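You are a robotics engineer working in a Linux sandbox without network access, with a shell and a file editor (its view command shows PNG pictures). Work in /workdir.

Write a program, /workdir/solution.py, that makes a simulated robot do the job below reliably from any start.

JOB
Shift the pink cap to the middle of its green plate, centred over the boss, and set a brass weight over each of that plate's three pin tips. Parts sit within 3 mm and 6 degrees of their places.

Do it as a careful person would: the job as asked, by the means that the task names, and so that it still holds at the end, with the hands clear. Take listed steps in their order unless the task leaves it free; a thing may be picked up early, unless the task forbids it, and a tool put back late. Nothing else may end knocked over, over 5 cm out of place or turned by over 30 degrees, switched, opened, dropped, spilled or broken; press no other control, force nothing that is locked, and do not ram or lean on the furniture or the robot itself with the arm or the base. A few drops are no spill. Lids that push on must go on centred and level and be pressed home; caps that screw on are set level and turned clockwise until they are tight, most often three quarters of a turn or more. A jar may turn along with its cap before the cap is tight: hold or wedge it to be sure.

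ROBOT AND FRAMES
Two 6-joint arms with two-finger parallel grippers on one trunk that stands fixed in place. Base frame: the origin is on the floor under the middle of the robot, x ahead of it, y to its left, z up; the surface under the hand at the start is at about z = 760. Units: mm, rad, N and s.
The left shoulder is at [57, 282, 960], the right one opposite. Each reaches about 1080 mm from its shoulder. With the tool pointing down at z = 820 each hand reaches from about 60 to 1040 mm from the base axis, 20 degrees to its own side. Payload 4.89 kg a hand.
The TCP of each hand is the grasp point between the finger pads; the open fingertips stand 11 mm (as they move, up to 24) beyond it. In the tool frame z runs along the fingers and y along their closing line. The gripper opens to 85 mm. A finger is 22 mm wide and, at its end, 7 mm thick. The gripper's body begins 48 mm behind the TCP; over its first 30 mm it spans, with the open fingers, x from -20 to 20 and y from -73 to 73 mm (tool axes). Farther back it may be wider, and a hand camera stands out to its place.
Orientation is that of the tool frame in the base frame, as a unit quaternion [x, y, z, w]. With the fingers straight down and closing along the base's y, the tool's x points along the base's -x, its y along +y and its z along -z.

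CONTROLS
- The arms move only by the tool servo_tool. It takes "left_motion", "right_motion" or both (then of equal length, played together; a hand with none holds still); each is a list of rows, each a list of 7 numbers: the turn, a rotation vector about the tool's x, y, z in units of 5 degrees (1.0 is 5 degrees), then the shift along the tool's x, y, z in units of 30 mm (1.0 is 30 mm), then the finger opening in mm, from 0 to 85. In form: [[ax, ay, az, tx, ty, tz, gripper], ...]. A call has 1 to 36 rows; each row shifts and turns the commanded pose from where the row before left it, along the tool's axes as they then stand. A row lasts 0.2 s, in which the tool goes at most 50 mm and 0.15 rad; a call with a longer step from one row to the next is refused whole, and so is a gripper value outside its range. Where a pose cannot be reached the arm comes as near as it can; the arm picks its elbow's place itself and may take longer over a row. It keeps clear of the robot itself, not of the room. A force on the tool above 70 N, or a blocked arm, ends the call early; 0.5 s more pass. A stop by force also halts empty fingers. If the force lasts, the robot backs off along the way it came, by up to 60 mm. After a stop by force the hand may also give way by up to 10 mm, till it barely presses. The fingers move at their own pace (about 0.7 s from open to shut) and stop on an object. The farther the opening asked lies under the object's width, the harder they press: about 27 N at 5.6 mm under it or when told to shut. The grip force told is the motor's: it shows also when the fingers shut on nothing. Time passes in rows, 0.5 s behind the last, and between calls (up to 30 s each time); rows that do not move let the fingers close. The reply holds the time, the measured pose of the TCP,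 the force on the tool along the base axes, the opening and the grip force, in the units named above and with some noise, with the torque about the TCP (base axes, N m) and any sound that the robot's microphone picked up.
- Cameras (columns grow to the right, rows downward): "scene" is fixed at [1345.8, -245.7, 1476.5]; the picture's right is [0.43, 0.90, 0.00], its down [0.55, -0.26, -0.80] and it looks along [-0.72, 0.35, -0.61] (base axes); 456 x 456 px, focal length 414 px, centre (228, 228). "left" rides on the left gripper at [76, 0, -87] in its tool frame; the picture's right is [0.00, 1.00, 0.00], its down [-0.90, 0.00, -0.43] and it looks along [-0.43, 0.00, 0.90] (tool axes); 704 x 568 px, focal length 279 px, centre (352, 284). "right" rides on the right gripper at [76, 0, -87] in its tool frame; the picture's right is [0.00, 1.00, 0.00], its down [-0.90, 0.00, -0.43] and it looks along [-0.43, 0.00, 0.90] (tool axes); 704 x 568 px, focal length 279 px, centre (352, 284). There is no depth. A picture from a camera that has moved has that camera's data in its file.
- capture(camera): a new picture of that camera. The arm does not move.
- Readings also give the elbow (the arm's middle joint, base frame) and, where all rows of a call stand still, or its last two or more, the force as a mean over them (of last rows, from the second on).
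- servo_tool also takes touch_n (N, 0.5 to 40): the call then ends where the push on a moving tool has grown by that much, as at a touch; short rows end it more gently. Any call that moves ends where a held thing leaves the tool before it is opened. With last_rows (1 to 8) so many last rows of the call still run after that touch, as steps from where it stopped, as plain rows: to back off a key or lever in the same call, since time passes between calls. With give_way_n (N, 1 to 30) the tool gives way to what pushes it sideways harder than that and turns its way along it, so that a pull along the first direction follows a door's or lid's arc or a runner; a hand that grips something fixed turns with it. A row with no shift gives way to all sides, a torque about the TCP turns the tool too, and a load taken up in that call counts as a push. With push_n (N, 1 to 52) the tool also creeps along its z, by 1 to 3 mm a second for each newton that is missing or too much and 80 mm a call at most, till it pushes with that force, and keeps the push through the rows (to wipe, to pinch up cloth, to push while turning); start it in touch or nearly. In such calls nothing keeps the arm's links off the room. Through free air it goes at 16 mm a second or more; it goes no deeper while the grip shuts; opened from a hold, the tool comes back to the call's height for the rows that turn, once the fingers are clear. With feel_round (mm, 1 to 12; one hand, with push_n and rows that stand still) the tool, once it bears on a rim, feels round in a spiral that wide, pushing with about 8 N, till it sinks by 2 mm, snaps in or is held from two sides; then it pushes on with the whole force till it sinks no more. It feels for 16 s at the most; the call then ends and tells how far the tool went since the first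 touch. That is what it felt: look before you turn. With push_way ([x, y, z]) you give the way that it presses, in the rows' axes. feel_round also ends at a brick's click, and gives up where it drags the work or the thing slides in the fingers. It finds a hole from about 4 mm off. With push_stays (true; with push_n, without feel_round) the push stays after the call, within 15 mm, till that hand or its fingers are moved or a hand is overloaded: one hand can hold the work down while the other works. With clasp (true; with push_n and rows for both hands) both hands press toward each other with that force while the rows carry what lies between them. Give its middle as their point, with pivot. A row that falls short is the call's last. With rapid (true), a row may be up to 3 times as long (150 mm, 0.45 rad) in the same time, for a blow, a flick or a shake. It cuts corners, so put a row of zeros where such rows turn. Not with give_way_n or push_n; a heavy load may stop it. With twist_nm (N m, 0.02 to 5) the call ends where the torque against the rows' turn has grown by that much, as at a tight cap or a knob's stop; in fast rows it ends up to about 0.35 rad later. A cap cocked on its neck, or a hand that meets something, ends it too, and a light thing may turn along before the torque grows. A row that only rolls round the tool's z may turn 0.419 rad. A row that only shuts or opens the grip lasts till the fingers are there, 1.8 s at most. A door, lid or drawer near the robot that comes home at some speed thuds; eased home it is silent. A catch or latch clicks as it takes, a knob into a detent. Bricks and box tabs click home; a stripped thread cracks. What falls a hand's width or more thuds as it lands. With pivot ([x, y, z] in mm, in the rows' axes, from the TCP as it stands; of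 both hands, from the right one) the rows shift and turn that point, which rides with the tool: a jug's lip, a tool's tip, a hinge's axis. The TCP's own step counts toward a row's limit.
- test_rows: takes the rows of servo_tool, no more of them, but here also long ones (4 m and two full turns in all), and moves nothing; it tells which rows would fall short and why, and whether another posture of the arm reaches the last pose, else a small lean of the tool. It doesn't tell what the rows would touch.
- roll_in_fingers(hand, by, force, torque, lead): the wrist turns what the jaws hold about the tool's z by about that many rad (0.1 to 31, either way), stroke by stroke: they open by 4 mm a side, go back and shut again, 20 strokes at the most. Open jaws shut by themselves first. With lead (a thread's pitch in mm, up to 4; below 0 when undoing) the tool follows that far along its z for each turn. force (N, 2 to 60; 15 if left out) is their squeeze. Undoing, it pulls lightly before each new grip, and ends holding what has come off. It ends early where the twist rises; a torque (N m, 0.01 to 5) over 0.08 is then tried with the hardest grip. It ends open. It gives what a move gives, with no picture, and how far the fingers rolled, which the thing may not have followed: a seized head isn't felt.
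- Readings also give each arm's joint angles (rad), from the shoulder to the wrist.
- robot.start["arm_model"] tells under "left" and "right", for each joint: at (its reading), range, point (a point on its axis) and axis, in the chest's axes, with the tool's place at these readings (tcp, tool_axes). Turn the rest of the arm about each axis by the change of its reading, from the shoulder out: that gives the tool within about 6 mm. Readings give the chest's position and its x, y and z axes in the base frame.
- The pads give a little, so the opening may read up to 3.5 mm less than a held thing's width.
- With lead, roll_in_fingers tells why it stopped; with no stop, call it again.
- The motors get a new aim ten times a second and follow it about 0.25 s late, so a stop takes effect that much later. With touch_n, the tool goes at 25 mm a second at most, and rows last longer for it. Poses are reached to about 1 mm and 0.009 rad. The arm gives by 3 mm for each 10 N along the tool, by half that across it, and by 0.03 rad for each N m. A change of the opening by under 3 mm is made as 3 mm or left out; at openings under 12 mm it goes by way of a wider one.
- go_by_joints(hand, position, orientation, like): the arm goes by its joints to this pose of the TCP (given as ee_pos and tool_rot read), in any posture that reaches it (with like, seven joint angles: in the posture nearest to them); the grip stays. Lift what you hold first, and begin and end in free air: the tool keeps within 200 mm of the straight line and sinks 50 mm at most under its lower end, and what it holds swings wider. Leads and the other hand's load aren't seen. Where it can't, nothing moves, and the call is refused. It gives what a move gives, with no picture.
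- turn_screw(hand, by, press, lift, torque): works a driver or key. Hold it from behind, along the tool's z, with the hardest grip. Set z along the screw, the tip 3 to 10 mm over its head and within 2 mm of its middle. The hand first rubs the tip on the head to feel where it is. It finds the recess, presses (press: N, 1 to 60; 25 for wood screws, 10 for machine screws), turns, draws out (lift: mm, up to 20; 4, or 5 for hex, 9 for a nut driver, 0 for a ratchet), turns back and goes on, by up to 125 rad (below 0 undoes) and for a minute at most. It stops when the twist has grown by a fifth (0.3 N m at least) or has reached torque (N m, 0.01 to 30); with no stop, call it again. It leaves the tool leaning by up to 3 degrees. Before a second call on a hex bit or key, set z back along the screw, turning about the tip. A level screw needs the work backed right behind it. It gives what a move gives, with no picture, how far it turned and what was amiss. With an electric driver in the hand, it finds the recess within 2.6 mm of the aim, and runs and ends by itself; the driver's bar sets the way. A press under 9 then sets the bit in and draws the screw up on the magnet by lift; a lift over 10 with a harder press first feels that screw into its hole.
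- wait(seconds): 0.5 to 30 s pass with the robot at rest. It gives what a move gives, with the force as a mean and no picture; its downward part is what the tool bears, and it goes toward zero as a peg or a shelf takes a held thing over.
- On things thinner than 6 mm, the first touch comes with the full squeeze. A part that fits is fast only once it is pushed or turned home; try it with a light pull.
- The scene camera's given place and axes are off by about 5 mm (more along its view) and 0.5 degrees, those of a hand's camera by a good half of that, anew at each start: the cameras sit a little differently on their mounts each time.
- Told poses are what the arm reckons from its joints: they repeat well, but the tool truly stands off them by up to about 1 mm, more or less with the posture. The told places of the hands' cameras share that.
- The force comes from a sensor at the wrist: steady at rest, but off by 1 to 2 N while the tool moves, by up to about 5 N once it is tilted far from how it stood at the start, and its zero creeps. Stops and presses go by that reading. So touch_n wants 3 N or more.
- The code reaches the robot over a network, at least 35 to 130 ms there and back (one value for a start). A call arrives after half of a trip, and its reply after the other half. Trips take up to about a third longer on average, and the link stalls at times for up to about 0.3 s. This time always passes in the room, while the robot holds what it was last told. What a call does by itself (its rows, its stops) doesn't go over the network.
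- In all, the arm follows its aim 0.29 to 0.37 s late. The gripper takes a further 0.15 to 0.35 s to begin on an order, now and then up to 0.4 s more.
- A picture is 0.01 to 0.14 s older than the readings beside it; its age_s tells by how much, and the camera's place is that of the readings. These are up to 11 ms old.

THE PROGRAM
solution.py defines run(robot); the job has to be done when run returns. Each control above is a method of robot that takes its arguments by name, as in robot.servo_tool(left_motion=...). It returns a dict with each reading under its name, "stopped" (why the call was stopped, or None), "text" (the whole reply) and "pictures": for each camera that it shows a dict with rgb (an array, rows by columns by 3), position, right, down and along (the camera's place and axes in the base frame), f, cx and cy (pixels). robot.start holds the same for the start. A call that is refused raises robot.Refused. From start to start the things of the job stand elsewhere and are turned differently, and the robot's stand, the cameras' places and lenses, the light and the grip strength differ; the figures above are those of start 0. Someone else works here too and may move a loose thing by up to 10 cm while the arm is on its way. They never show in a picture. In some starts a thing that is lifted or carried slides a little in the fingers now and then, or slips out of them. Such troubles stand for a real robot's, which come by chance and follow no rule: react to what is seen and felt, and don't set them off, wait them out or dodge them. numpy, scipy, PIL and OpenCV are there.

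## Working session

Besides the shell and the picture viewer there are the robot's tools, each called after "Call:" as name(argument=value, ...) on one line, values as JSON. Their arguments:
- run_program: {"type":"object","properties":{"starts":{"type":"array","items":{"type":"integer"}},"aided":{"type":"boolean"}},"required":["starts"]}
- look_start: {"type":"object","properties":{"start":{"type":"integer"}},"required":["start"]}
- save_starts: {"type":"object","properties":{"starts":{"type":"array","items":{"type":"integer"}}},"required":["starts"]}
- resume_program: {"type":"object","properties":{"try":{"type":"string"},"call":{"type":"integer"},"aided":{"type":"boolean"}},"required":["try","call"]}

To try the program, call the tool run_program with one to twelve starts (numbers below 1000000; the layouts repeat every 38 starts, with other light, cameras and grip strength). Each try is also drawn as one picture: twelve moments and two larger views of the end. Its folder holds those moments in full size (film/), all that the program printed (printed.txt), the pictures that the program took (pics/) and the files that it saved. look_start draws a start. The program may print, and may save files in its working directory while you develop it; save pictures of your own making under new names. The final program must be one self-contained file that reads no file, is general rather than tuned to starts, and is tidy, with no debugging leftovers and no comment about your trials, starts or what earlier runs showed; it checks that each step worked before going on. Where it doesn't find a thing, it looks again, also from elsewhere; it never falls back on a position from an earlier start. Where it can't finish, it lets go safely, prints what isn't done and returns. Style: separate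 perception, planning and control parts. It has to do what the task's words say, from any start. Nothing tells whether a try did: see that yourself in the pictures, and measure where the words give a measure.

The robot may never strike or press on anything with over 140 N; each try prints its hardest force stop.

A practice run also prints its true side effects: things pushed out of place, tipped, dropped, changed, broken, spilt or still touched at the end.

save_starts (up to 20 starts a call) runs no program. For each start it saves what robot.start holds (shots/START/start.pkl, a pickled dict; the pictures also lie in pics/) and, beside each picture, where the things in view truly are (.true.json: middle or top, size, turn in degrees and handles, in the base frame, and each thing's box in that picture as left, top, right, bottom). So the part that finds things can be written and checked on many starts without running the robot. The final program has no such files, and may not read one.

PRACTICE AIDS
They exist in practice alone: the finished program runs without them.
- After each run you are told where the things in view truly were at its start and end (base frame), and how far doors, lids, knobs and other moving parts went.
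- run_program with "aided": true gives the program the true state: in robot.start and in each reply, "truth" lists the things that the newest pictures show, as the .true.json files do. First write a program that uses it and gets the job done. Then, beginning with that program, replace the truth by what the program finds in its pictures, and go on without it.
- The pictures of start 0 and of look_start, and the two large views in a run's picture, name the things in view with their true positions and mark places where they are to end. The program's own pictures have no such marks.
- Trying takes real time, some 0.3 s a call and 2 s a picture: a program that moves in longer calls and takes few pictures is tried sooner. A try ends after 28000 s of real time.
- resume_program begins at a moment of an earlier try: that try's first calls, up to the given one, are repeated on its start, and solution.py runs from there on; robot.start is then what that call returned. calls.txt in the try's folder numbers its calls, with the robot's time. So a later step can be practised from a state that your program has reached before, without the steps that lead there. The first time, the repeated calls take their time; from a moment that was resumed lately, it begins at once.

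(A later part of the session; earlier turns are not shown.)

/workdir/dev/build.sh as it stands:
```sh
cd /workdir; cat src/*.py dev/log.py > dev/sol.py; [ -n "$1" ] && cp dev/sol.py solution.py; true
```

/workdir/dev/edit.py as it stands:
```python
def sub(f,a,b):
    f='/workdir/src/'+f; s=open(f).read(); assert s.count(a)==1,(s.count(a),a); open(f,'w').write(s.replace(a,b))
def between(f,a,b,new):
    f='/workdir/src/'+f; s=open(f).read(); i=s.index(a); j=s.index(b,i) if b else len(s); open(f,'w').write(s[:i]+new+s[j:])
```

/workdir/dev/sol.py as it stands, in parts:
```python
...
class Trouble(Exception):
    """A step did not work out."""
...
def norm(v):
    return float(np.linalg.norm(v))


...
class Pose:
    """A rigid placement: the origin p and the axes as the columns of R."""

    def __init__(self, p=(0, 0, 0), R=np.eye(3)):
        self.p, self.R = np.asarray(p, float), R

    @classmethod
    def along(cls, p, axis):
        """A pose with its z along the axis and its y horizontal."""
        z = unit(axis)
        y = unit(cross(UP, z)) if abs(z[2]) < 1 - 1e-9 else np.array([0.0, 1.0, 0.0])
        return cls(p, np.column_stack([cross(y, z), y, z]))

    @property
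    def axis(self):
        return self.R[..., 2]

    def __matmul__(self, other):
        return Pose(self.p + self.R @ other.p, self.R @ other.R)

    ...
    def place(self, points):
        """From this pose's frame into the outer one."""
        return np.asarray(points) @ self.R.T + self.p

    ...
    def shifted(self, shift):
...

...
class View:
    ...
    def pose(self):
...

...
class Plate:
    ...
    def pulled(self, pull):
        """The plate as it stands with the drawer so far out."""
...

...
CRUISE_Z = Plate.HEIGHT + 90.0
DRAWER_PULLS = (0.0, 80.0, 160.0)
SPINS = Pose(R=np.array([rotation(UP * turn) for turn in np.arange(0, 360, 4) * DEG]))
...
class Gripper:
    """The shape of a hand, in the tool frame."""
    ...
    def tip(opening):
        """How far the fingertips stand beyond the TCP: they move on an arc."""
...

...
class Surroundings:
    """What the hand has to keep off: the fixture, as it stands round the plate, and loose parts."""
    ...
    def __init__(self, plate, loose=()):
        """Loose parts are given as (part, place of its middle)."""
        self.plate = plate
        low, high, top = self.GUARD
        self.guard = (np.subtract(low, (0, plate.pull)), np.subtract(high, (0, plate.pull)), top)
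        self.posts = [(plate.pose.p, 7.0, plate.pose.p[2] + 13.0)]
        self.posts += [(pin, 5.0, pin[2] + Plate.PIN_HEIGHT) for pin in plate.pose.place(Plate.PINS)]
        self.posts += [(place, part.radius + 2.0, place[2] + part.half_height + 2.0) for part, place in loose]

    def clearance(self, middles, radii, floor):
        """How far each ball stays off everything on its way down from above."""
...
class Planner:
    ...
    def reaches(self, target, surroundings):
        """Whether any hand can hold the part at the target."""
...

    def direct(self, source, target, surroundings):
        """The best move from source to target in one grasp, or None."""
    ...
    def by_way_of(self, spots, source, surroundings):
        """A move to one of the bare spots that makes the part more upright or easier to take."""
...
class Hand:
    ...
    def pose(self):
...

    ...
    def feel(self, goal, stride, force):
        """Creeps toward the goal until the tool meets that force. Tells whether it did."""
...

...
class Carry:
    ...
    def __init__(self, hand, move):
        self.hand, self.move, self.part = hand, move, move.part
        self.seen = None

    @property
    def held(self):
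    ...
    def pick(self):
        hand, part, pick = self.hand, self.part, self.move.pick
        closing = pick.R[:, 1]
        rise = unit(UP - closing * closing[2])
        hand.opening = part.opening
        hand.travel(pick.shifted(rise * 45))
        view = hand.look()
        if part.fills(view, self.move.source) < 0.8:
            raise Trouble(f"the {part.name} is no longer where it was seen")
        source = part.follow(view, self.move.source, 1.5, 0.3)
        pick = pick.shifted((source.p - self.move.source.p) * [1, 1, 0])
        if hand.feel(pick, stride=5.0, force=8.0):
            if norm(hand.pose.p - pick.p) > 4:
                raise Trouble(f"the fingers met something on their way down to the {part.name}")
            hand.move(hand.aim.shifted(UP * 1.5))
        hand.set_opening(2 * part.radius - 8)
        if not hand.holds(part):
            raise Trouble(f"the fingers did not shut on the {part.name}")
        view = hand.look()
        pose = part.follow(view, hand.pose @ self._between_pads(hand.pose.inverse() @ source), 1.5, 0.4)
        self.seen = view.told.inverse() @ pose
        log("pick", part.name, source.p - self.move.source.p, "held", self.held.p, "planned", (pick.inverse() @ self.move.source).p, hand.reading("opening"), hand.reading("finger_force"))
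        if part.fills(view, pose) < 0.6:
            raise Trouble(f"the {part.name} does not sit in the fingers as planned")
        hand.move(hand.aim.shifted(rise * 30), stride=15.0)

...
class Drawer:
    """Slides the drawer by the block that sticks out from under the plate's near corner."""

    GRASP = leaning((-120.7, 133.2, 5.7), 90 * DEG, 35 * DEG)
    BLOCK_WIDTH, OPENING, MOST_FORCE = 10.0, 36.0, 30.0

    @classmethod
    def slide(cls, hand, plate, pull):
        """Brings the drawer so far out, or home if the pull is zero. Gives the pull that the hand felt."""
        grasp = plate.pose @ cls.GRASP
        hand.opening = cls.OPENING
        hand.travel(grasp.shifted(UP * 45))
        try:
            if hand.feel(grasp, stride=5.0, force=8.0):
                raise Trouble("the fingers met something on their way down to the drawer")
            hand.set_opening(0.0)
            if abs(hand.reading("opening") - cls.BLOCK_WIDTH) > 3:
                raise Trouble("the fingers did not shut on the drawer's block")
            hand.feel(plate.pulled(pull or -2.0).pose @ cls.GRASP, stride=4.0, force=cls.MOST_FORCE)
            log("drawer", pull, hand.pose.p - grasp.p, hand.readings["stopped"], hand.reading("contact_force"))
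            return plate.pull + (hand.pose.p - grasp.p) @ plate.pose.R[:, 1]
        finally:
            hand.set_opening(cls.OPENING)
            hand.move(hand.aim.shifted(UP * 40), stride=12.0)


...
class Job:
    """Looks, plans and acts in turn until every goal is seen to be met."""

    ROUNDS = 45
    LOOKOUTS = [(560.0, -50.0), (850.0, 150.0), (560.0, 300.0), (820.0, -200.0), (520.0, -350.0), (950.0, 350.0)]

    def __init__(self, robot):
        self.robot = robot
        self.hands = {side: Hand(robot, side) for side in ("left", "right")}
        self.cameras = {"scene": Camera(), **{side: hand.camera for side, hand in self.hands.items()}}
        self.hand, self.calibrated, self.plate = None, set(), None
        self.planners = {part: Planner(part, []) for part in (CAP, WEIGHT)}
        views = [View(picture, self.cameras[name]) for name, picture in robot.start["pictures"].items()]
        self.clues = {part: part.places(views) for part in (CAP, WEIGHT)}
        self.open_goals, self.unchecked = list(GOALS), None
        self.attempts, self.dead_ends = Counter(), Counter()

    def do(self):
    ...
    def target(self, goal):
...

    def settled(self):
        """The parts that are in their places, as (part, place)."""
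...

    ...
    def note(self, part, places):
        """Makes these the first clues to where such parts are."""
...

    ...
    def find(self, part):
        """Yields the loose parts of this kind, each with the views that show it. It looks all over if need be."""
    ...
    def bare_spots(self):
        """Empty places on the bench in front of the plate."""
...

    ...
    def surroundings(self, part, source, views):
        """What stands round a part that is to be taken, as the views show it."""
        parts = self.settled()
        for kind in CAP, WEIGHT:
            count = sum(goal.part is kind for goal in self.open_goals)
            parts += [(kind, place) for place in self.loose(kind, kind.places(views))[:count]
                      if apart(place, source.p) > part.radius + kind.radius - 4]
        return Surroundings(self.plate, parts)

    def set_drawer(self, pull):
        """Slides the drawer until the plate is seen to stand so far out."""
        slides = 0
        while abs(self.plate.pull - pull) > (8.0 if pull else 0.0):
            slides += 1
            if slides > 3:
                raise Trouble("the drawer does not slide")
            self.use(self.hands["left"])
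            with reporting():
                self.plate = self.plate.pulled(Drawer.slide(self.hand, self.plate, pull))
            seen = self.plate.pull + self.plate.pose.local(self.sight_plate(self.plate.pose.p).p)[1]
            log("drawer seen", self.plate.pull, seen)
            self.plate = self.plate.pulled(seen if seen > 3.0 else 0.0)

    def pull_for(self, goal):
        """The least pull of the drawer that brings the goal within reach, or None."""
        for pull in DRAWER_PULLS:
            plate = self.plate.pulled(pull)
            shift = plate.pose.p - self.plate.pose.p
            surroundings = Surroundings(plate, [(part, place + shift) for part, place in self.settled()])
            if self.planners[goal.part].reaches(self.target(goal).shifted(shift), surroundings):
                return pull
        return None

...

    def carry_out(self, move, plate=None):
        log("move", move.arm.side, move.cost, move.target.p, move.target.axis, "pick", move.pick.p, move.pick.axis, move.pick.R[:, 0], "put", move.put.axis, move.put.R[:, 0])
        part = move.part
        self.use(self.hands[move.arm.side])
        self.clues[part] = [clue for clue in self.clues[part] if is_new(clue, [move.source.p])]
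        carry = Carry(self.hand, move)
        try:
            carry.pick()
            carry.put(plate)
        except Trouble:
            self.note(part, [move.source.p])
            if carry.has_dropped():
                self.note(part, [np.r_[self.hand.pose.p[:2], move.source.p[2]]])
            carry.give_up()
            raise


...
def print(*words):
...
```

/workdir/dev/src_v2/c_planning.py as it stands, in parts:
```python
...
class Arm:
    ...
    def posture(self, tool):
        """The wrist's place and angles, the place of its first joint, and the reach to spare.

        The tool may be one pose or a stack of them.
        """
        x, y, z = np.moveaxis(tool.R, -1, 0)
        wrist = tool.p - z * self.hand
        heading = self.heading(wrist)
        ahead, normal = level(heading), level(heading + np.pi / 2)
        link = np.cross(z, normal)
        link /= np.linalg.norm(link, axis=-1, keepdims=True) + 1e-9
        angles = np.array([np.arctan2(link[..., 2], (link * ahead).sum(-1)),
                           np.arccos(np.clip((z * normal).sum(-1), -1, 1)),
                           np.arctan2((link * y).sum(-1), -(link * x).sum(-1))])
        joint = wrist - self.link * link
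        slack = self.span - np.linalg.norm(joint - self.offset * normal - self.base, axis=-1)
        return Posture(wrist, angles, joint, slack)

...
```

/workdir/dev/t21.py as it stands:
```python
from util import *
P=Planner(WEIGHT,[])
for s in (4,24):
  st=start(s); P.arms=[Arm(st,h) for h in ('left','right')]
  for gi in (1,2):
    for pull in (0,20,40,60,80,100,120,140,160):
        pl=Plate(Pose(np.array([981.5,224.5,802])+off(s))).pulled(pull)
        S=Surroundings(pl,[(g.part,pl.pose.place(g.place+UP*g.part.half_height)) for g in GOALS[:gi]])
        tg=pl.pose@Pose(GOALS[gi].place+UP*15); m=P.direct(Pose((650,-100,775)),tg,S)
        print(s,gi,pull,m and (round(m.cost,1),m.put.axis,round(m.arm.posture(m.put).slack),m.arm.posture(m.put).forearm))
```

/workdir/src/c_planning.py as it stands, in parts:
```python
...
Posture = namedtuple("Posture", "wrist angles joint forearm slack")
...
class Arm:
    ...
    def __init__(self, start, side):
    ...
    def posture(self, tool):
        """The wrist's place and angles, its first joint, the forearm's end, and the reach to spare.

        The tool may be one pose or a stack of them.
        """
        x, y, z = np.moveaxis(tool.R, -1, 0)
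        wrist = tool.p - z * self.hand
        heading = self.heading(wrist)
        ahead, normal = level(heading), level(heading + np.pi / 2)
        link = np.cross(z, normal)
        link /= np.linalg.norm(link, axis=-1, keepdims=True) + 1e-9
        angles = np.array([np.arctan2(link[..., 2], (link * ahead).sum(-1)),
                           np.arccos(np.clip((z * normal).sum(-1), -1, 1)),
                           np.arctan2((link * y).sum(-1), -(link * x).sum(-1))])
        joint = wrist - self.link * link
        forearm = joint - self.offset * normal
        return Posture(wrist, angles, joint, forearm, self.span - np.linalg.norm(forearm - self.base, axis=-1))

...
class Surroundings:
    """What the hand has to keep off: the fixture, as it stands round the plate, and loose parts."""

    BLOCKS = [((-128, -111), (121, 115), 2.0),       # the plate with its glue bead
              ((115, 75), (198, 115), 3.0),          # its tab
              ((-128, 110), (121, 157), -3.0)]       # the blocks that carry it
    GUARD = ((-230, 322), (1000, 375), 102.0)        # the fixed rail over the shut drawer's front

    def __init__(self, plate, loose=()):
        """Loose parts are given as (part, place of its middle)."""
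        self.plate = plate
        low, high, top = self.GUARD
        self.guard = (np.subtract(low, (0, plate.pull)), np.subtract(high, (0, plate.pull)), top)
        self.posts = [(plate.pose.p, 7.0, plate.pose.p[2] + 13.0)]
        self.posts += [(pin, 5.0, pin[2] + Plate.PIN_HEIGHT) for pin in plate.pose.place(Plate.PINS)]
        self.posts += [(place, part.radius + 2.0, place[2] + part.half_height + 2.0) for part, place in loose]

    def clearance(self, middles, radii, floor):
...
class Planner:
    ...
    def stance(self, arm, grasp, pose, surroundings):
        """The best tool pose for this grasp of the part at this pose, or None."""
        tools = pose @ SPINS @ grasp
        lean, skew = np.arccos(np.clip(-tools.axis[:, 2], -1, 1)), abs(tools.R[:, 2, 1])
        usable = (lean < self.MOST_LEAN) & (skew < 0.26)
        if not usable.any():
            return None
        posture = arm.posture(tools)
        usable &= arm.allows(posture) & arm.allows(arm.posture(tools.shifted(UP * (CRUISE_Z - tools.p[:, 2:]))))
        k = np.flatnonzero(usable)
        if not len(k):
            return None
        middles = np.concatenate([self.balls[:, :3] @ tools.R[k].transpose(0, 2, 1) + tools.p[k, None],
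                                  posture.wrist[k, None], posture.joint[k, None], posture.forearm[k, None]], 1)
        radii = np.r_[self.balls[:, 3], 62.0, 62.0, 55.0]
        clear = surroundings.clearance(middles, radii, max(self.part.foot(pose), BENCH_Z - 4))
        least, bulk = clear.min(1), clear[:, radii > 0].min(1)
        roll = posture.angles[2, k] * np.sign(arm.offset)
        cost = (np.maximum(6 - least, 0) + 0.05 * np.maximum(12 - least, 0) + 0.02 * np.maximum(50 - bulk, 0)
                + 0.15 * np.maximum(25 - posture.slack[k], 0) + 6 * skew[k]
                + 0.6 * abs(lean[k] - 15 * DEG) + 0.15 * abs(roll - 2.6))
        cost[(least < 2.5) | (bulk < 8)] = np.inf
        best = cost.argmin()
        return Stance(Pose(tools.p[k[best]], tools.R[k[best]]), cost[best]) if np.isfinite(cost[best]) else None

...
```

```bash
cd /workdir/dev; python - <<'E'
from edit import *
f='c_planning.py'
sub(f,'''        forearm = joint - self.offset * normal
        return Posture(wrist, angles, joint, forearm, self.span - np.linalg.norm(forearm - self.base, axis=-1))''','''        slack = self.span - np.linalg.norm(joint - self.offset * normal - self.base, axis=-1)
        return Posture(wrist, angles, joint, joint - 1.1 * self.offset * normal, slack)''')
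sub(f,'62.0, 62.0, 55.0]','62.0, 62.0, 42.0]')
between(f,'    BLOCKS = [','    def __init__(self, plate, loose=()):','''    BLOCKS = [((-128, -111), (121, 115), 2.0),       # the plate with its glue bead
              ((115, 75), (198, 115), 3.0),          # its tab
              ((-128, 110), (121, 157), -3.0),       # the blocks that carry it
              ((-205, 323), (235, 334), 65.0)]       # the drawer's front pane
    GUARD = ((-230, 333), (1000, 373), 100.0)        # the fixed rail over the shut drawer's front

''')
E
sh build.sh; sed -i 's/for pull in (0,.*/for pull in range(40,181,10):/; s/for s in (4,24)/for s in (4,)/' t21.py; python t21.py
```

```text
4 1 40 None
4 1 50 None
4 1 60 None
4 1 70 None
4 1 80 None
4 1 90 None
4 1 100 None
4 1 110 None
4 1 120 None
4 1 130 None
4 1 140 None
4 1 150 (np.float64(10.2), array([ 0.81, -0.11, -0.57]), 3, array([869.6 , 363.05, 893.69]))
4 1 160 (np.float64(9.4), array([ 0.81, -0.11, -0.57]), 2, array([870.62, 372.15, 894.2 ]))
4 1 170 (np.float64(9.1), array([ 0.81, -0.11, -0.57]), 5, array([868.85, 381.62, 894.22]))
4 1 180 (np.float64(8.2), array([ 0.76, -0.11, -0.64]), 2, array([873.49, 389.65, 913.26]))
4 2 40 None
4 2 50 None
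4 2 60 None
4 2 70 None
4 2 80 None
4 2 90 None
4 2 100 None
4 2 110 None
4 2 120 None
4 2 130 (np.float64(10.1), array([ 0.79,  0.23, -0.57]), 2, array([871.  , 370.02, 893.83]))
4 2 140 (np.float64(9.8), array([ 0.79,  0.23, -0.57]), 4, array([869.43, 379.45, 893.71]))
4 2 150 (np.float64(8.2), array([ 0.79,  0.23, -0.57]), 2, array([871.88, 389.99, 892.92]))
4 2 160 (np.float64(8.7), array([ 0.74,  0.21, -0.64]), 2, array([873.68, 402.52, 916.08]))
4 2 170 (np.float64(9.8), array([ 0.77,  0.28, -0.57]), 3, array([870.62, 394.11, 894.29]))
4 2 180 (np.float64(8.7), array([ 0.63, -0.13, -0.77]), 4, array([869.07, 504.32, 958.38]))
```

```bash
cd /workdir/dev; python - <<'E'
from edit import *
sub('c_planning.py','DRAWER_PULLS = (0.0, 80.0, 160.0)','DRAWER_PULLS = (0.0, 100.0, 160.0, 150.0, 140.0, 120.0, 80.0)')
f='d_control.py'
sub(f,'''            hand.feel(plate.pulled(pull or -2.0).pose @ cls.GRASP, stride=4.0, force=cls.MOST_FORCE)''','''            beyond = plate.pulled(pull + np.sign(pull - plate.pull) * cls.GIVE)
            hand.feel(beyond.pose @ cls.GRASP, stride=4.0, force=cls.MOST_FORCE)''')
sub(f,'BLOCK_WIDTH, OPENING, MOST_FORCE = 10.0, 36.0, 30.0','BLOCK_WIDTH, OPENING, GIVE, MOST_FORCE = 10.0, 36.0, 2.5, 30.0')
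f='e_job.py'
sub(f,'(8.0 if pull else 0.0)','(5.0 if pull else 0.0)')
between(f,'    def pull_for(self, goal):','    def carry_out','''    def in_reach(self, goal, pull):
        """Whether a hand could set the goal's part with the drawer so far out."""
        plate = self.plate.pulled(pull)
        shift = plate.pose.p - self.plate.pose.p
        surroundings = Surroundings(plate, [(part, place + shift) for part, place in self.settled()])
        return self.planners[goal.part].reaches(self.target(goal).shifted(shift), surroundings)

    def bring_in_reach(self, goal):
        """Leaves the drawer shut if that will do, or else pulls it out. Tells whether the goal is then in reach."""
        for pull in DRAWER_PULLS:
            if self.in_reach(goal, pull):
                self.set_drawer(pull)
                if self.in_reach(goal, self.plate.pull):
                    return True
        return False

    def advance(self, goal):
        """One move to the goal, or to a spot from which that is easier. Tells whether there was one."""
        part, planner = goal.part, self.planners[goal.part]
        planner.arms = sorted((hand.arm for hand in self.hands.values()), key=lambda arm: arm is not self.hand.arm)
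        if not self.bring_in_reach(goal):
            print(f"No hand reaches far enough to set {goal.name}.")
            return False
        for source, views in self.find(part):
            surroundings = self.surroundings(part, source, views)
            move = planner.direct(source, self.target(goal), surroundings)
            if move:
                self.carry_out(move, self.plate)
                self.open_goals.remove(goal)
                self.attempts[goal] += 1
                self.unchecked = goal
                return True
            move = self.detours[goal] < self.MOST_DETOURS and planner.by_way_of(self.bare_spots(), source, surroundings)
            if move:
                self.carry_out(move)
                self.detours[goal] += 1
                self.note(part, [move.target.p])
                return True
        print(f"There is no {part.name} that can be taken.")
        self.obstacles = []
        return False

''')
sub(f,'    ROUNDS = 45\n','    ROUNDS, MOST_DETOURS = 45, 6\n')
sub(f,'''        self.attempts, self.dead_ends = Counter(), Counter()
''','''        self.attempts, self.detours, self.dead_ends = Counter(), Counter(), Counter()
        self.obstacles = []
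''')
sub(f,'return Surroundings(self.plate, parts)','return Surroundings(self.plate, parts, self.obstacles)')
sub(f,'''            self.note(part, [move.source.p])
''','''            self.note(part, [move.source.p])
            self.obstacles += carry.obstacles
''')
f='c_planning.py'
sub(f,'''    def __init__(self, plate, loose=()):
        """Loose parts are given as (part, place of its middle)."""''','''    def __init__(self, plate, loose=(), felt=()):
        """Loose parts are given as (part, place of its middle), felt things as the places touched."""''')
sub(f,'''for part, place in loose]
''','''for part, place in loose]
        self.posts += [(place, 4.0, place[2] + 2.0) for place in felt]
''')
sub(f,'''    @classmethod
    def balls(cls, part):''','''    @classmethod
    def fingertips(cls, opening):
        return np.array([(0.0, side * (opening / 2 + 3.5), cls.tip(opening)) for side in (-1, 1)])

    @classmethod
    def balls(cls, part):''')
f='d_control.py'
sub(f,'''        self.seen = None

''','''        self.seen, self.obstacles = None, []

''')
sub(f,'''                raise Trouble(f"the fingers met something on their way down to the {part.name}")''','''                self.obstacles = list(hand.pose.place(Gripper.fingertips(part.opening)))
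                raise Trouble(f"the fingers met something on their way down to the {part.name}")''')
E
sh build.sh; cd ..; cat dev/sol.py dev/hook.py > solution.py; python -c "import solution"
```

```text
(no output)
```

Call:
run_program(starts=[156,157,158,161,163,164,167,168,169,170])

```text
start 156: the program ran to its end; ended at 417 s after 155 calls; force stops 0; side effects: none; picture: runs/016_start156/film.png
truly, at the start (base frame, mm): pink cap middle [920.0, 164.0, 817.0], turned 55.0 degrees; brass weight middle [690.0, -122.0, 775.0], turned -71.0 degrees; brass weight middle [634.0, -123.0, 775.0], turned -59.0 degrees; brass weight middle [584.0, -67.0, 775.0], turned -69.0 degrees; ink pad middle [715.0, 295.0, 768.0], turned -90.0 degrees; hex key middle [700.0, -35.0, 762.0], turned -65.0 degrees; batch card middle [715.0, 135.0, 760.0], its own corners [[657.0, 65.0, 760.0], [762.0, 58.0, 760.0], [773.0, 205.0, 760.0], [668.0, 212.0, 760.0]], 100% lying open
truly, at the end (base frame, mm): pink cap middle [1032.0, 124.0, 815.0], turned 56.0 degrees; brass weight middle [1128.0, 31.0, 817.0], turned -109.0 degrees; brass weight middle [1128.0, 148.0, 817.0], turned 96.0 degrees; brass weight middle [917.0, 32.0, 817.0], turned -53.0 degrees
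truly, parts that move: short fixture drawer slides from 0 (shut) to 420 (open) mm: 0 at the start, 0 to 162.2 on the way, 0.3 at the end
Trouble: the weight is no longer where it was seen.
Done: the cap and the three weights are in place.

start 157: the program ran to its end; ended at 209 s after 102 calls; force stops 0; side effects: none; picture: runs/016_start157/film.png
truly, at the start (base frame, mm): pink cap middle [821.0, 133.0, 817.0], turned 167.0 degrees; brass weight middle [570.0, -230.0, 775.0], turned 162.0 degrees; brass weight middle [453.0, -263.0, 775.0], turned -114.0 degrees; brass weight middle [527.0, -278.0, 775.0], turned -121.0 degrees; batch card middle [615.0, 135.0, 760.0], its own corners [[558.0, 65.0, 760.0], [662.0, 57.0, 760.0], [673.0, 205.0, 760.0], [568.0, 212.0, 760.0]], 100% lying open; sponge middle [610.0, -420.0, 776.0]; hex key middle [600.0, -35.0, 762.0], turned -65.0 degrees; ink pad middle [615.0, 295.0, 768.0], turned -90.0 degrees; blank left-hand green plate middle [823.0, -211.0, 767.0], turned -88.0 degrees; bench scale tare button middle [751.0, -546.0, 779.0], slid to -0.0 (shut 0.0, open 2.0); bench scale middle [850.0, -475.0, 769.0], turned -90.0 degrees; sample cup middle [660.0, -610.0, 793.0], turned -90.0 degrees; rubber stamp middle [635.0, 410.0, 799.0], turned -85.0 degrees
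truly, at the end (base frame, mm): pink cap middle [932.0, 124.0, 815.0], turned 165.0 degrees; brass weight middle [1028.0, 31.0, 817.0], turned -154.0 degrees; brass weight middle [817.0, 31.0, 817.0], turned -68.0 degrees; brass weight middle [1028.0, 148.0, 817.0], turned -22.0 degrees; scrap tin middle [585.0, -785.0, 785.0], turned -90.0 degrees; sample cup middle [660.0, -610.0, 793.0], turned -90.0 degrees
truly, parts that move: bench scale tare button slides from 0 (shut) to 2 (open) mm: -0 at the start, -0 to -0 on the way, -0 at the end; short fixture drawer slides from 0 (shut) to 420 (open) mm: 0 at the start, 0 to 0 on the way, 0 at the end
Trouble: the weight is no longer where it was seen.
Done: the cap and the three weights are in place.

start 158: the program ran to its end; ended at 196 s after 94 calls; force stops 0; side effects: none; picture: runs/016_start158/film.png
truly, at the start (base frame, mm): pink cap middle [778.0, 48.0, 817.0], turned 55.0 degrees; brass weight middle [558.0, -188.0, 775.0], turned -96.0 degrees; brass weight middle [505.0, -236.0, 775.0], turned -147.0 degrees; brass weight middle [443.0, -244.0, 775.0], turned -154.0 degrees; batch card middle [565.0, 85.0, 760.0], its own corners [[507.0, 15.0, 760.0], [612.0, 8.0, 760.0], [623.0, 155.0, 760.0], [518.0, 162.0, 760.0]], 100% lying open; ink pad middle [565.0, 245.0, 768.0], turned -90.0 degrees; sponge middle [560.0, -470.0, 776.0]; hex key middle [550.0, -85.0, 762.0], turned -65.0 degrees; blank left-hand green plate middle [773.0, -261.0, 767.0], turned -88.0 degrees; rubber stamp middle [585.0, 360.0, 799.0], turned -85.0 degrees; bench scale tare button middle [701.0, -596.0, 779.0], slid to -0.0 (shut 0.0, open 2.0); bench scale middle [800.0, -525.0, 769.0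], turned -90.0 degrees; glued left-hand green plate middle [916.0, 77.0, 805.0], turned -90.0 degrees; sample cup middle [610.0, -660.0, 793.0], turned -90.0 degrees
truly, at the end (base frame, mm): pink cap middle [881.0, 74.0, 815.0], turned 59.0 degrees; brass weight middle [979.0, -19.0, 817.0], turned -60.0 degrees; brass weight middle [978.0, 98.0, 817.0], turned -112.0 degrees; brass weight middle [767.0, -20.0, 817.0], turned -127.0 degrees; sample cup middle [610.0, -660.0, 793.0], turned -90.0 degrees; sponge middle [560.0, -470.0, 776.0]; scrap tin middle [535.0, -835.0, 785.0], turned -90.0 degrees; sample cup middle [650.0, -745.0, 793.0], turned -90.0 degrees
truly, parts that move: bench scale tare button slides from 0 (shut) to 2 (open) mm: -0 at the start, -0 to -0 on the way, -0 at the end; short fixture drawer slides from 0 (shut) to 420 (open) mm: 0 at the start, 0 to 0 on the way, 0 at the end
Done: the cap and the three weights are in place.

start 161: the program ran to its end; ended at 193 s after 94 calls; force stops 0; side effects: none; picture: runs/016_start161/film.png
truly, at the start (base frame, mm): pink cap middle [783.0, 151.0, 817.0], turned 152.0 degrees; brass weight middle [549.0, -195.0, 775.0], turned -47.0 degrees; brass weight middle [540.0, -108.0, 775.0], turned 149.0 degrees; brass weight middle [430.0, -72.0, 775.0], turned 168.0 degrees; sponge middle [560.0, -370.0, 776.0]; bench scale tare button middle [701.0, -496.0, 779.0], slid to -0.0 (shut 0.0, open 2.0); bench scale middle [800.0, -425.0, 769.0], turned -90.0 degrees; sample cup middle [610.0, -560.0, 793.0], turned -90.0 degrees; batch card middle [565.0, 185.0, 760.0], its own corners [[508.0, 115.0, 760.0], [612.0, 107.0, 760.0], [623.0, 255.0, 760.0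], [518.0, 262.0, 760.0]], 100% lying open; glue pump middle [867.0, -615.0, 934.0], slid to -0.0 (shut 0.0, open 13.0); ink pad middle [565.0, 345.0, 768.0], turned -90.0 degrees; blank left-hand green plate middle [773.0, -161.0, 767.0], turned -88.0 degrees; sample cup middle [650.0, -645.0, 793.0], turned -90.0 degrees; hex key middle [550.0, 15.0, 762.0], turned -65.0 degrees; rubber stamp middle [585.0, 460.0, 799.0], turned -85.0 degrees; glue pot middle [885.0, -615.0, 831.0], turned -90.0 degrees
truly, at the end (base frame, mm): pink cap middle [883.0, 174.0, 815.0], turned 152.0 degrees; brass weight middle [979.0, 198.0, 817.0], turned -11.0 degrees; brass weight middle [978.0, 80.0, 817.0], turned 177.0 degrees; brass weight middle [766.0, 81.0, 817.0], turned -168.0 degrees; scrap tin middle [535.0, -735.0, 785.0], turned -90.0 degrees; sample cup middle [610.0, -560.0, 793.0], turned -90.0 degrees; mixing stick middle [633.0, -750.0, 831.0], turned -90.0 degrees; rubber stamp middle [585.0, 460.0, 799.0], turned -85.0 degrees; sample cup middle [650.0, -645.0, 793.0], turned -90.0 degrees; stick pot middle [650.0, -750.0, 797.0], turned -90.0 degrees; sponge middle [560.0, -370.0, 776.0]
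truly, parts that move: bench scale tare button slides from 0 (shut) to 2 (open) mm: -0 at the start, -0 to -0 on the way, -0 at the end; glue pump slides from 0 (shut) to 13 (open) mm: -0 at the start, -0 to -0 on the way, -0 at the end; short fixture drawer slides from 0 (shut) to 420 (open) mm: 0 at the start, 0 to 0 on the way, 0 at the end
Done: the cap and the three weights are in place.

start 163: the program ran to its end; ended at 191 s after 94 calls; force stops 0; side effects: none; picture: runs/016_start163/film.png
truly, at the start (base frame, mm): pink cap middle [873.0, 129.0, 816.0], turned 22.0 degrees; brass weight middle [527.0, -229.0, 775.0], turned -92.0 degrees; brass weight middle [426.0, -33.0, 775.0], turned 69.0 degrees; brass weight middle [553.0, -132.0, 775.0], turned 48.0 degrees; batch card middle [565.0, 185.0, 760.0], its own corners [[508.0, 115.0, 760.0], [612.0, 107.0, 760.0], [623.0, 255.0, 760.0], [518.0, 262.0, 760.0]], 100% lying open; sponge middle [560.0, -370.0, 776.0]; ink pad middle [565.0, 345.0, 768.0], turned -90.0 degrees; hex key middle [550.0, 15.0, 762.0], turned -65.0 degrees; bench scale tare button middle [701.0, -496.0, 779.0], slid to -0.0 (shut 0.0, open 2.0); glued left-hand green plate middle [917.0, 176.0, 805.0], turned -90.0 degrees; rubber stamp middle [585.0, 460.0, 799.0], turned -85.0 degrees; sample cup middle [610.0, -560.0, 793.0], turned -90.0 degrees; blank left-hand green plate middle [773.0, -161.0, 767.0], turned -88.0 degrees; bench scale middle [800.0, -425.0, 769.0], turned -90.0 degrees; glue pump middle [867.0, -615.0, 934.0], slid to -0.0 (shut 0.0, open 13.0); short fixture drawer middle [891.0, 305.0, 750.0], slid to 0.0 (shut 0.0, open 420.0)
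truly, at the end (base frame, mm): pink cap middle [882.0, 173.0, 815.0], turned 26.0 degrees; brass weight middle [767.0, 81.0, 817.0], turned -63.0 degrees; brass weight middle [978.0, 81.0, 817.0], turned 96.0 degrees; brass weight middle [978.0, 197.0, 817.0], turned 80.0 degrees; scrap tin middle [535.0, -735.0, 785.0], turned -90.0 degrees; sample cup middle [610.0, -560.0, 793.0], turned -90.0 degrees; mixing stick middle [633.0, -750.0, 831.0], turned -90.0 degrees; rubber stamp middle [585.0, 460.0, 799.0], turned -85.0 degrees; sample cup middle [650.0, -645.0, 793.0], turned -90.0 degrees; stick pot middle [650.0, -750.0, 797.0], turned -90.0 degrees; sponge middle [560.0, -370.0, 776.0]
truly, parts that move: bench scale tare button slides from 0 (shut) to 2 (open) mm: -0 at the start, -0 to -0 on the way, -0 at the end; glue pump slides from 0 (shut) to 13 (open) mm: -0 at the start, -0 to -0 on the way, -0 at the end; short fixture drawer slides from 0 (shut) to 420 (open) mm: 0 at the start, 0 to 0.1 on the way, 0.1 at the end
Done: the cap and the three weights are in place.

start 164: the program ran to its end; ended at 266 s after 133 calls; force stops 0; side effects: none; picture: runs/016_start164/film.png
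truly, at the start (base frame, mm): pink cap middle [797.0, 122.0, 817.0], turned -67.0 degrees; brass weight middle [539.0, -205.0, 775.0], turned -14.0 degrees; brass weight middle [395.0, -28.0, 775.0], turned 66.0 degrees; brass weight middle [376.0, -137.0, 775.0], turned 16.0 degrees; ink pad middle [565.0, 345.0, 768.0], turned -90.0 degrees; batch card middle [565.0, 185.0, 760.0], its own corners [[507.0, 115.0, 760.0], [612.0, 108.0, 760.0], [623.0, 255.0, 760.0], [518.0, 262.0, 760.0]], 100% lying open; rubber stamp middle [585.0, 460.0, 799.0], turned -85.0 degrees; sponge middle [560.0, -370.0, 776.0]; hex key middle [550.0, 15.0, 762.0], turned -65.0 degrees; blank left-hand green plate middle [773.0, -161.0, 767.0], turned -88.0 degrees; glued left-hand green plate middle [916.0, 177.0, 805.0], turned -90.0 degrees
truly, at the end (base frame, mm): pink cap middle [882.0, 175.0, 815.0], turned -64.0 degrees; brass weight middle [766.0, 81.0, 817.0], turned 9.0 degrees; brass weight middle [979.0, 81.0, 817.0], turned 18.0 degrees; brass weight middle [978.0, 198.0, 817.0], turned 56.0 degrees; scrap tin middle [535.0, -735.0, 785.0], turned -90.0 degrees; sample cup middle [610.0, -560.0, 793.0], turned -90.0 degrees; mixing stick middle [633.0, -750.0, 831.0], turned -90.0 degrees; rubber stamp middle [585.0, 460.0, 799.0], turned -85.0 degrees; sample cup middle [650.0, -645.0, 793.0], turned -90.0 degrees; stick pot middle [650.0, -750.0, 797.0], turned -90.0 degrees
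truly, parts that move: short fixture drawer slides from 0 (shut) to 420 (open) mm: 0 at the start, 0 to 0 on the way, 0 at the end; bench scale tare button slides from 0 (shut) to 2 (open) mm: -0 at the start, -0 to -0 on the way, -0 at the end
Trouble: stopped in row 7 (left hand): the held thing left the tool; the commanded pose is now the measured on
Trouble: stopped in row 6 (left hand): the held thing left the tool; the commanded pose is now the measured on
Done: the cap and the three weights are in place.

start 167: the program ran to its end; ended at 1144 s after 433 calls; force stops 0; side effects: none; picture: runs/016_start167/film.png
truly, at the start (base frame, mm): pink cap middle [756.0, 116.0, 773.0], turned -94.0 degrees; brass weight middle [534.0, -179.0, 775.0], turned 91.0 degrees; brass weight middle [649.0, -155.0, 775.0], turned -146.0 degrees; brass weight middle [597.0, -196.0, 775.0], turned 73.0 degrees; sponge middle [660.0, -420.0, 776.0]; ink pad middle [665.0, 295.0, 768.0], turned -90.0 degrees; batch card middle [665.0, 135.0, 760.0], its own corners [[608.0, 65.0, 760.0], [712.0, 57.0, 760.0], [723.0, 205.0, 760.0], [618.0, 212.0, 760.0]], 100% lying open; rubber stamp middle [685.0, 410.0, 799.0], turned -85.0 degrees; hex key middle [650.0, -35.0, 762.0], turned -65.0 degrees
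truly, at the end (base frame, mm): pink cap middle [534.0, 102.0, 773.0], turned -178.0 degrees; brass weight middle [534.0, -179.0, 775.0], turned 91.0 degrees; brass weight middle [649.0, -155.0, 775.0], turned -146.0 degrees; brass weight middle [597.0, -196.0, 775.0], turned 73.0 degrees
truly, parts that move: short fixture drawer slides from 0 (shut) to 420 (open) mm: 0 at the start, 0 to 0 on the way, 0 at the end; glue pump slides from 0 (shut) to 13 (open) mm: -0 at the start, -0 to -0 on the way, -0 at the end
nded pose
Trouble: stopped in row 6 (right hand): the arm was blocked (forearm on something outside); the commanded pose
Trouble: stopped in row 6 (right hand): the arm was blocked (forearm on something outside); the commanded pose
Trouble: stopped in row 6 (right hand): the arm was blocked (forearm on something outside); the commanded pose
Trouble: stopped in row 6 (right hand): the arm was blocked; the commanded pose is now the measured one.
Trouble: stopped in row 6 (right hand): the arm was blocked (forearm on something outside); the commanded pose
Trouble: stopped in row 6 (right hand): the arm was blocked (forearm on something outside); the commanded pose
Trouble: stopped in row 7 (right hand): the arm was blocked (forearm on something outside); the commanded pose
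Trouble: stopped in row 6 (right hand): the arm was blocked (forearm on something outside); the commanded pose
Trouble: stopped in row 6 (right hand): the arm was blocked (forearm on something outside); the commanded pose
Trouble: stopped in row 6 (right hand): the arm was blocked (forearm on something outside); the commanded pose
Trouble: stopped in row 6 (right hand): the arm was blocked (forearm on something outside); the commanded pose
Trouble: stopped in row 6 (right hand): the arm was blocked (forearm on something outside); the commanded pose
Trouble: stopped in row 7 (right hand): the arm was blocked (forearm on something outside); the commanded pose
Trouble: stopped in row 6 (right hand): the arm was blocked (forearm on something outside); the commanded pose
Trouble: stopped in row 7 (right hand): the arm was blocked (forearm on something outside); the commanded pose
Trouble: stopped in row 6 (right hand): the arm was blocked (forearm on something outside); the commanded pose
Trouble: stopped in row 6 (right hand): the arm was blocked (forearm on something outside); the commanded pose
Trouble: stopped in row 6 (right hand): the arm was blocked (forearm on something outside); the commanded pose
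Trouble: stopped in row 6 (right hand): the arm was blocked (forearm on something outside); the commanded pose
Trouble: stopped in row 6 (right hand): the arm was blocked (forearm on something outside); the commanded pose
Trouble: stopped in row 6 (right hand): the arm was blocked (forearm on something outside); the commanded pose
Trouble: the left hand did not get where it was sent.
Not done: the cap over the boss; a weight over the far corner pin; a weight over the pin of the far side; a we

start 168: the program ran to its end; ended at 227 s after 108 calls; force stops 0; side effects: none; picture: runs/016_start168/film.png
truly, at the start (base frame, mm): pink cap middle [861.0, 227.0, 816.0], turned 140.0 degrees; brass weight middle [641.0, -37.0, 775.0], turned -132.0 degrees; brass weight middle [626.0, -97.0, 775.0], turned -38.0 degrees; brass weight middle [586.0, 4.0, 775.0], turned 99.0 degrees; batch card middle [665.0, 285.0, 760.0], its own corners [[608.0, 215.0, 760.0], [712.0, 207.0, 760.0], [723.0, 355.0, 760.0], [618.0, 362.0, 760.0]], 100% lying open; ink pad middle [665.0, 445.0, 768.0], turned -90.0 degrees; sponge middle [660.0, -270.0, 776.0]; rubber stamp middle [685.0, 560.0, 799.0], turned -85.0 degrees; hex key middle [650.0, 115.0, 762.0], turned -65.0 degrees; blank left-hand green plate middle [873.0, -61.0, 767.0], turned -88.0 degrees; sample cup middle [710.0, -460.0, 793.0], turned -90.0 degrees
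truly, at the end (base frame, mm): pink cap middle [982.0, 274.0, 815.0], turned 165.0 degrees; brass weight middle [1079.0, 298.0, 817.0], turned -96.0 degrees; brass weight middle [1078.0, 180.0, 817.0], turned -151.0 degrees; brass weight middle [867.0, 181.0, 817.0], turned 114.0 degrees; scrap tin middle [635.0, -635.0, 785.0], turned -90.0 degrees
truly, parts that move: short fixture drawer slides from 0 (shut) to 420 (open) mm: 0 at the start, 0 to 0.1 on the way, 0.1 at the end; bench scale tare button slides from 0 (shut) to 2 (open) mm: -0 at the start, -0 to -0 on the way, -0 at the end
Trouble: the weight is no longer where it was seen.
Done: the cap and the three weights are in place.

start 169: the program ran to its end; ended at 298 s after 122 calls; force stops 0; side effects: none; picture: runs/016_start169/film.png
truly, at the start (base frame, mm): pink cap middle [815.0, 153.0, 817.0], turned 162.0 degrees; brass weight middle [424.0, 18.0, 775.0], turned 129.0 degrees; brass weight middle [470.0, -95.0, 775.0], turned 144.0 degrees; brass weight middle [528.0, -95.0, 775.0], turned 80.0 degrees; ink pad middle [565.0, 395.0, 768.0], turned -90.0 degrees; sponge middle [560.0, -320.0, 776.0]; rubber stamp middle [585.0, 510.0, 799.0], turned -85.0 degrees; batch card middle [565.0, 235.0, 760.0], its own corners [[508.0, 165.0, 760.0], [612.0, 157.0, 760.0], [623.0, 305.0, 760.0], [518.0, 312.0, 760.0]], 100% lying open; blank left-hand green plate middle [773.0, -111.0, 767.0], turned -88.0 degrees; hex key middle [550.0, 65.0, 762.0], turned -65.0 degrees
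truly, at the end (base frame, mm): pink cap middle [882.0, 223.0, 815.0], turned 167.0 degrees; brass weight middle [978.0, 131.0, 817.0], turned 152.0 degrees; brass weight middle [978.0, 248.0, 817.0], turned -178.0 degrees; brass weight middle [767.0, 131.0, 817.0], turned 103.0 degrees; scrap tin middle [535.0, -685.0, 785.0], turned -90.0 degrees; mixing stick middle [633.0, -700.0, 831.0], turned -90.0 degrees; rubber stamp middle [585.0, 510.0, 799.0], turned -85.0 degrees; sample cup middle [610.0, -510.0, 793.0], turned -90.0 degrees; sample cup middle [650.0, -595.0, 793.0], turned -90.0 degrees; stick pot middle [650.0, -700.0, 797.0], turned -90.0 degrees; ink pad middle [565.0, 395.0, 768.0], turned -90.0 degrees
truly, parts that move: short fixture drawer slides from 0 (shut) to 420 (open) mm: 0 at the start, 0 to 0 on the way, 0 at the end; bench scale tare button slides from 0 (shut) to 2 (open) mm: -0 at the start, -0 to -0 on the way, -0 at the end
Trouble: the weight is no longer where it was seen.
Done: the cap and the three weights are in place.

start 170: the program ran to its end; ended at 193 s after 96 calls; force stops 0; side effects: none; picture: runs/016_start170/film.png
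truly, at the start (base frame, mm): pink cap middle [818.0, 216.0, 817.0], turned -10.0 degrees; brass weight middle [513.0, -142.0, 775.0], turned -23.0 degrees; brass weight middle [559.0, -174.0, 775.0], turned 164.0 degrees; brass weight middle [516.0, 2.0, 775.0], turned -53.0 degrees; ink pad middle [615.0, 395.0, 768.0], turned -90.0 degrees; rubber stamp middle [635.0, 510.0, 799.0], turned -85.0 degrees; sponge middle [610.0, -320.0, 776.0]; batch card middle [615.0, 235.0, 760.0], its own corners [[558.0, 165.0, 760.0], [662.0, 157.0, 760.0], [673.0, 305.0, 760.0], [568.0, 312.0, 760.0]], 100% lying open; glued left-hand green plate middle [967.0, 226.0, 805.0], turned -90.0 degrees; bench scale tare button middle [751.0, -446.0, 779.0], slid to -0.0 (shut 0.0, open 2.0); sample cup middle [660.0, -510.0, 793.0], turned -90.0 degrees; short fixture drawer middle [941.0, 355.0, 750.0], slid to 0.0 (shut 0.0, open 420.0); bench scale middle [850.0, -375.0, 769.0], turned -90.0 degrees; blank left-hand green plate middle [823.0, -111.0, 767.0], turned -88.0 degrees; hex key middle [600.0, 65.0, 762.0], turned -65.0 degrees; glue pump middle [917.0, -565.0, 934.0], slid to -0.0 (shut 0.0, open 13.0)
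truly, at the end (base frame, mm): pink cap middle [933.0, 224.0, 815.0], turned -11.0 degrees; brass weight middle [1029.0, 131.0, 817.0], turned 14.0 degrees; brass weight middle [1028.0, 248.0, 817.0], turned -159.0 degrees; brass weight middle [816.0, 131.0, 817.0], turned -36.0 degrees; scrap tin middle [585.0, -685.0, 785.0], turned -90.0 degrees; rubber stamp middle [635.0, 510.0, 799.0], turned -85.0 degrees; mixing stick middle [683.0, -700.0, 831.0], turned -90.0 degrees; sample cup middle [660.0, -510.0, 793.0], turned -90.0 degrees
truly, parts that move: bench scale tare button slides from 0 (shut) to 2 (open) mm: -0 at the start, -0 to -0 on the way, -0 at the end; short fixture drawer slides from 0 (shut) to 420 (open) mm: 0 at the start, 0 to 0 on the way, 0 at the end; glue pump slides from 0 (shut) to 13 (open) mm: -0 at the start, -0 to -0 on the way, -0 at the end
Trouble: the left hand did not get where it was sent.
Trouble: the left hand did not get where it was sent.
Done: the cap and the three weights are in place.
```

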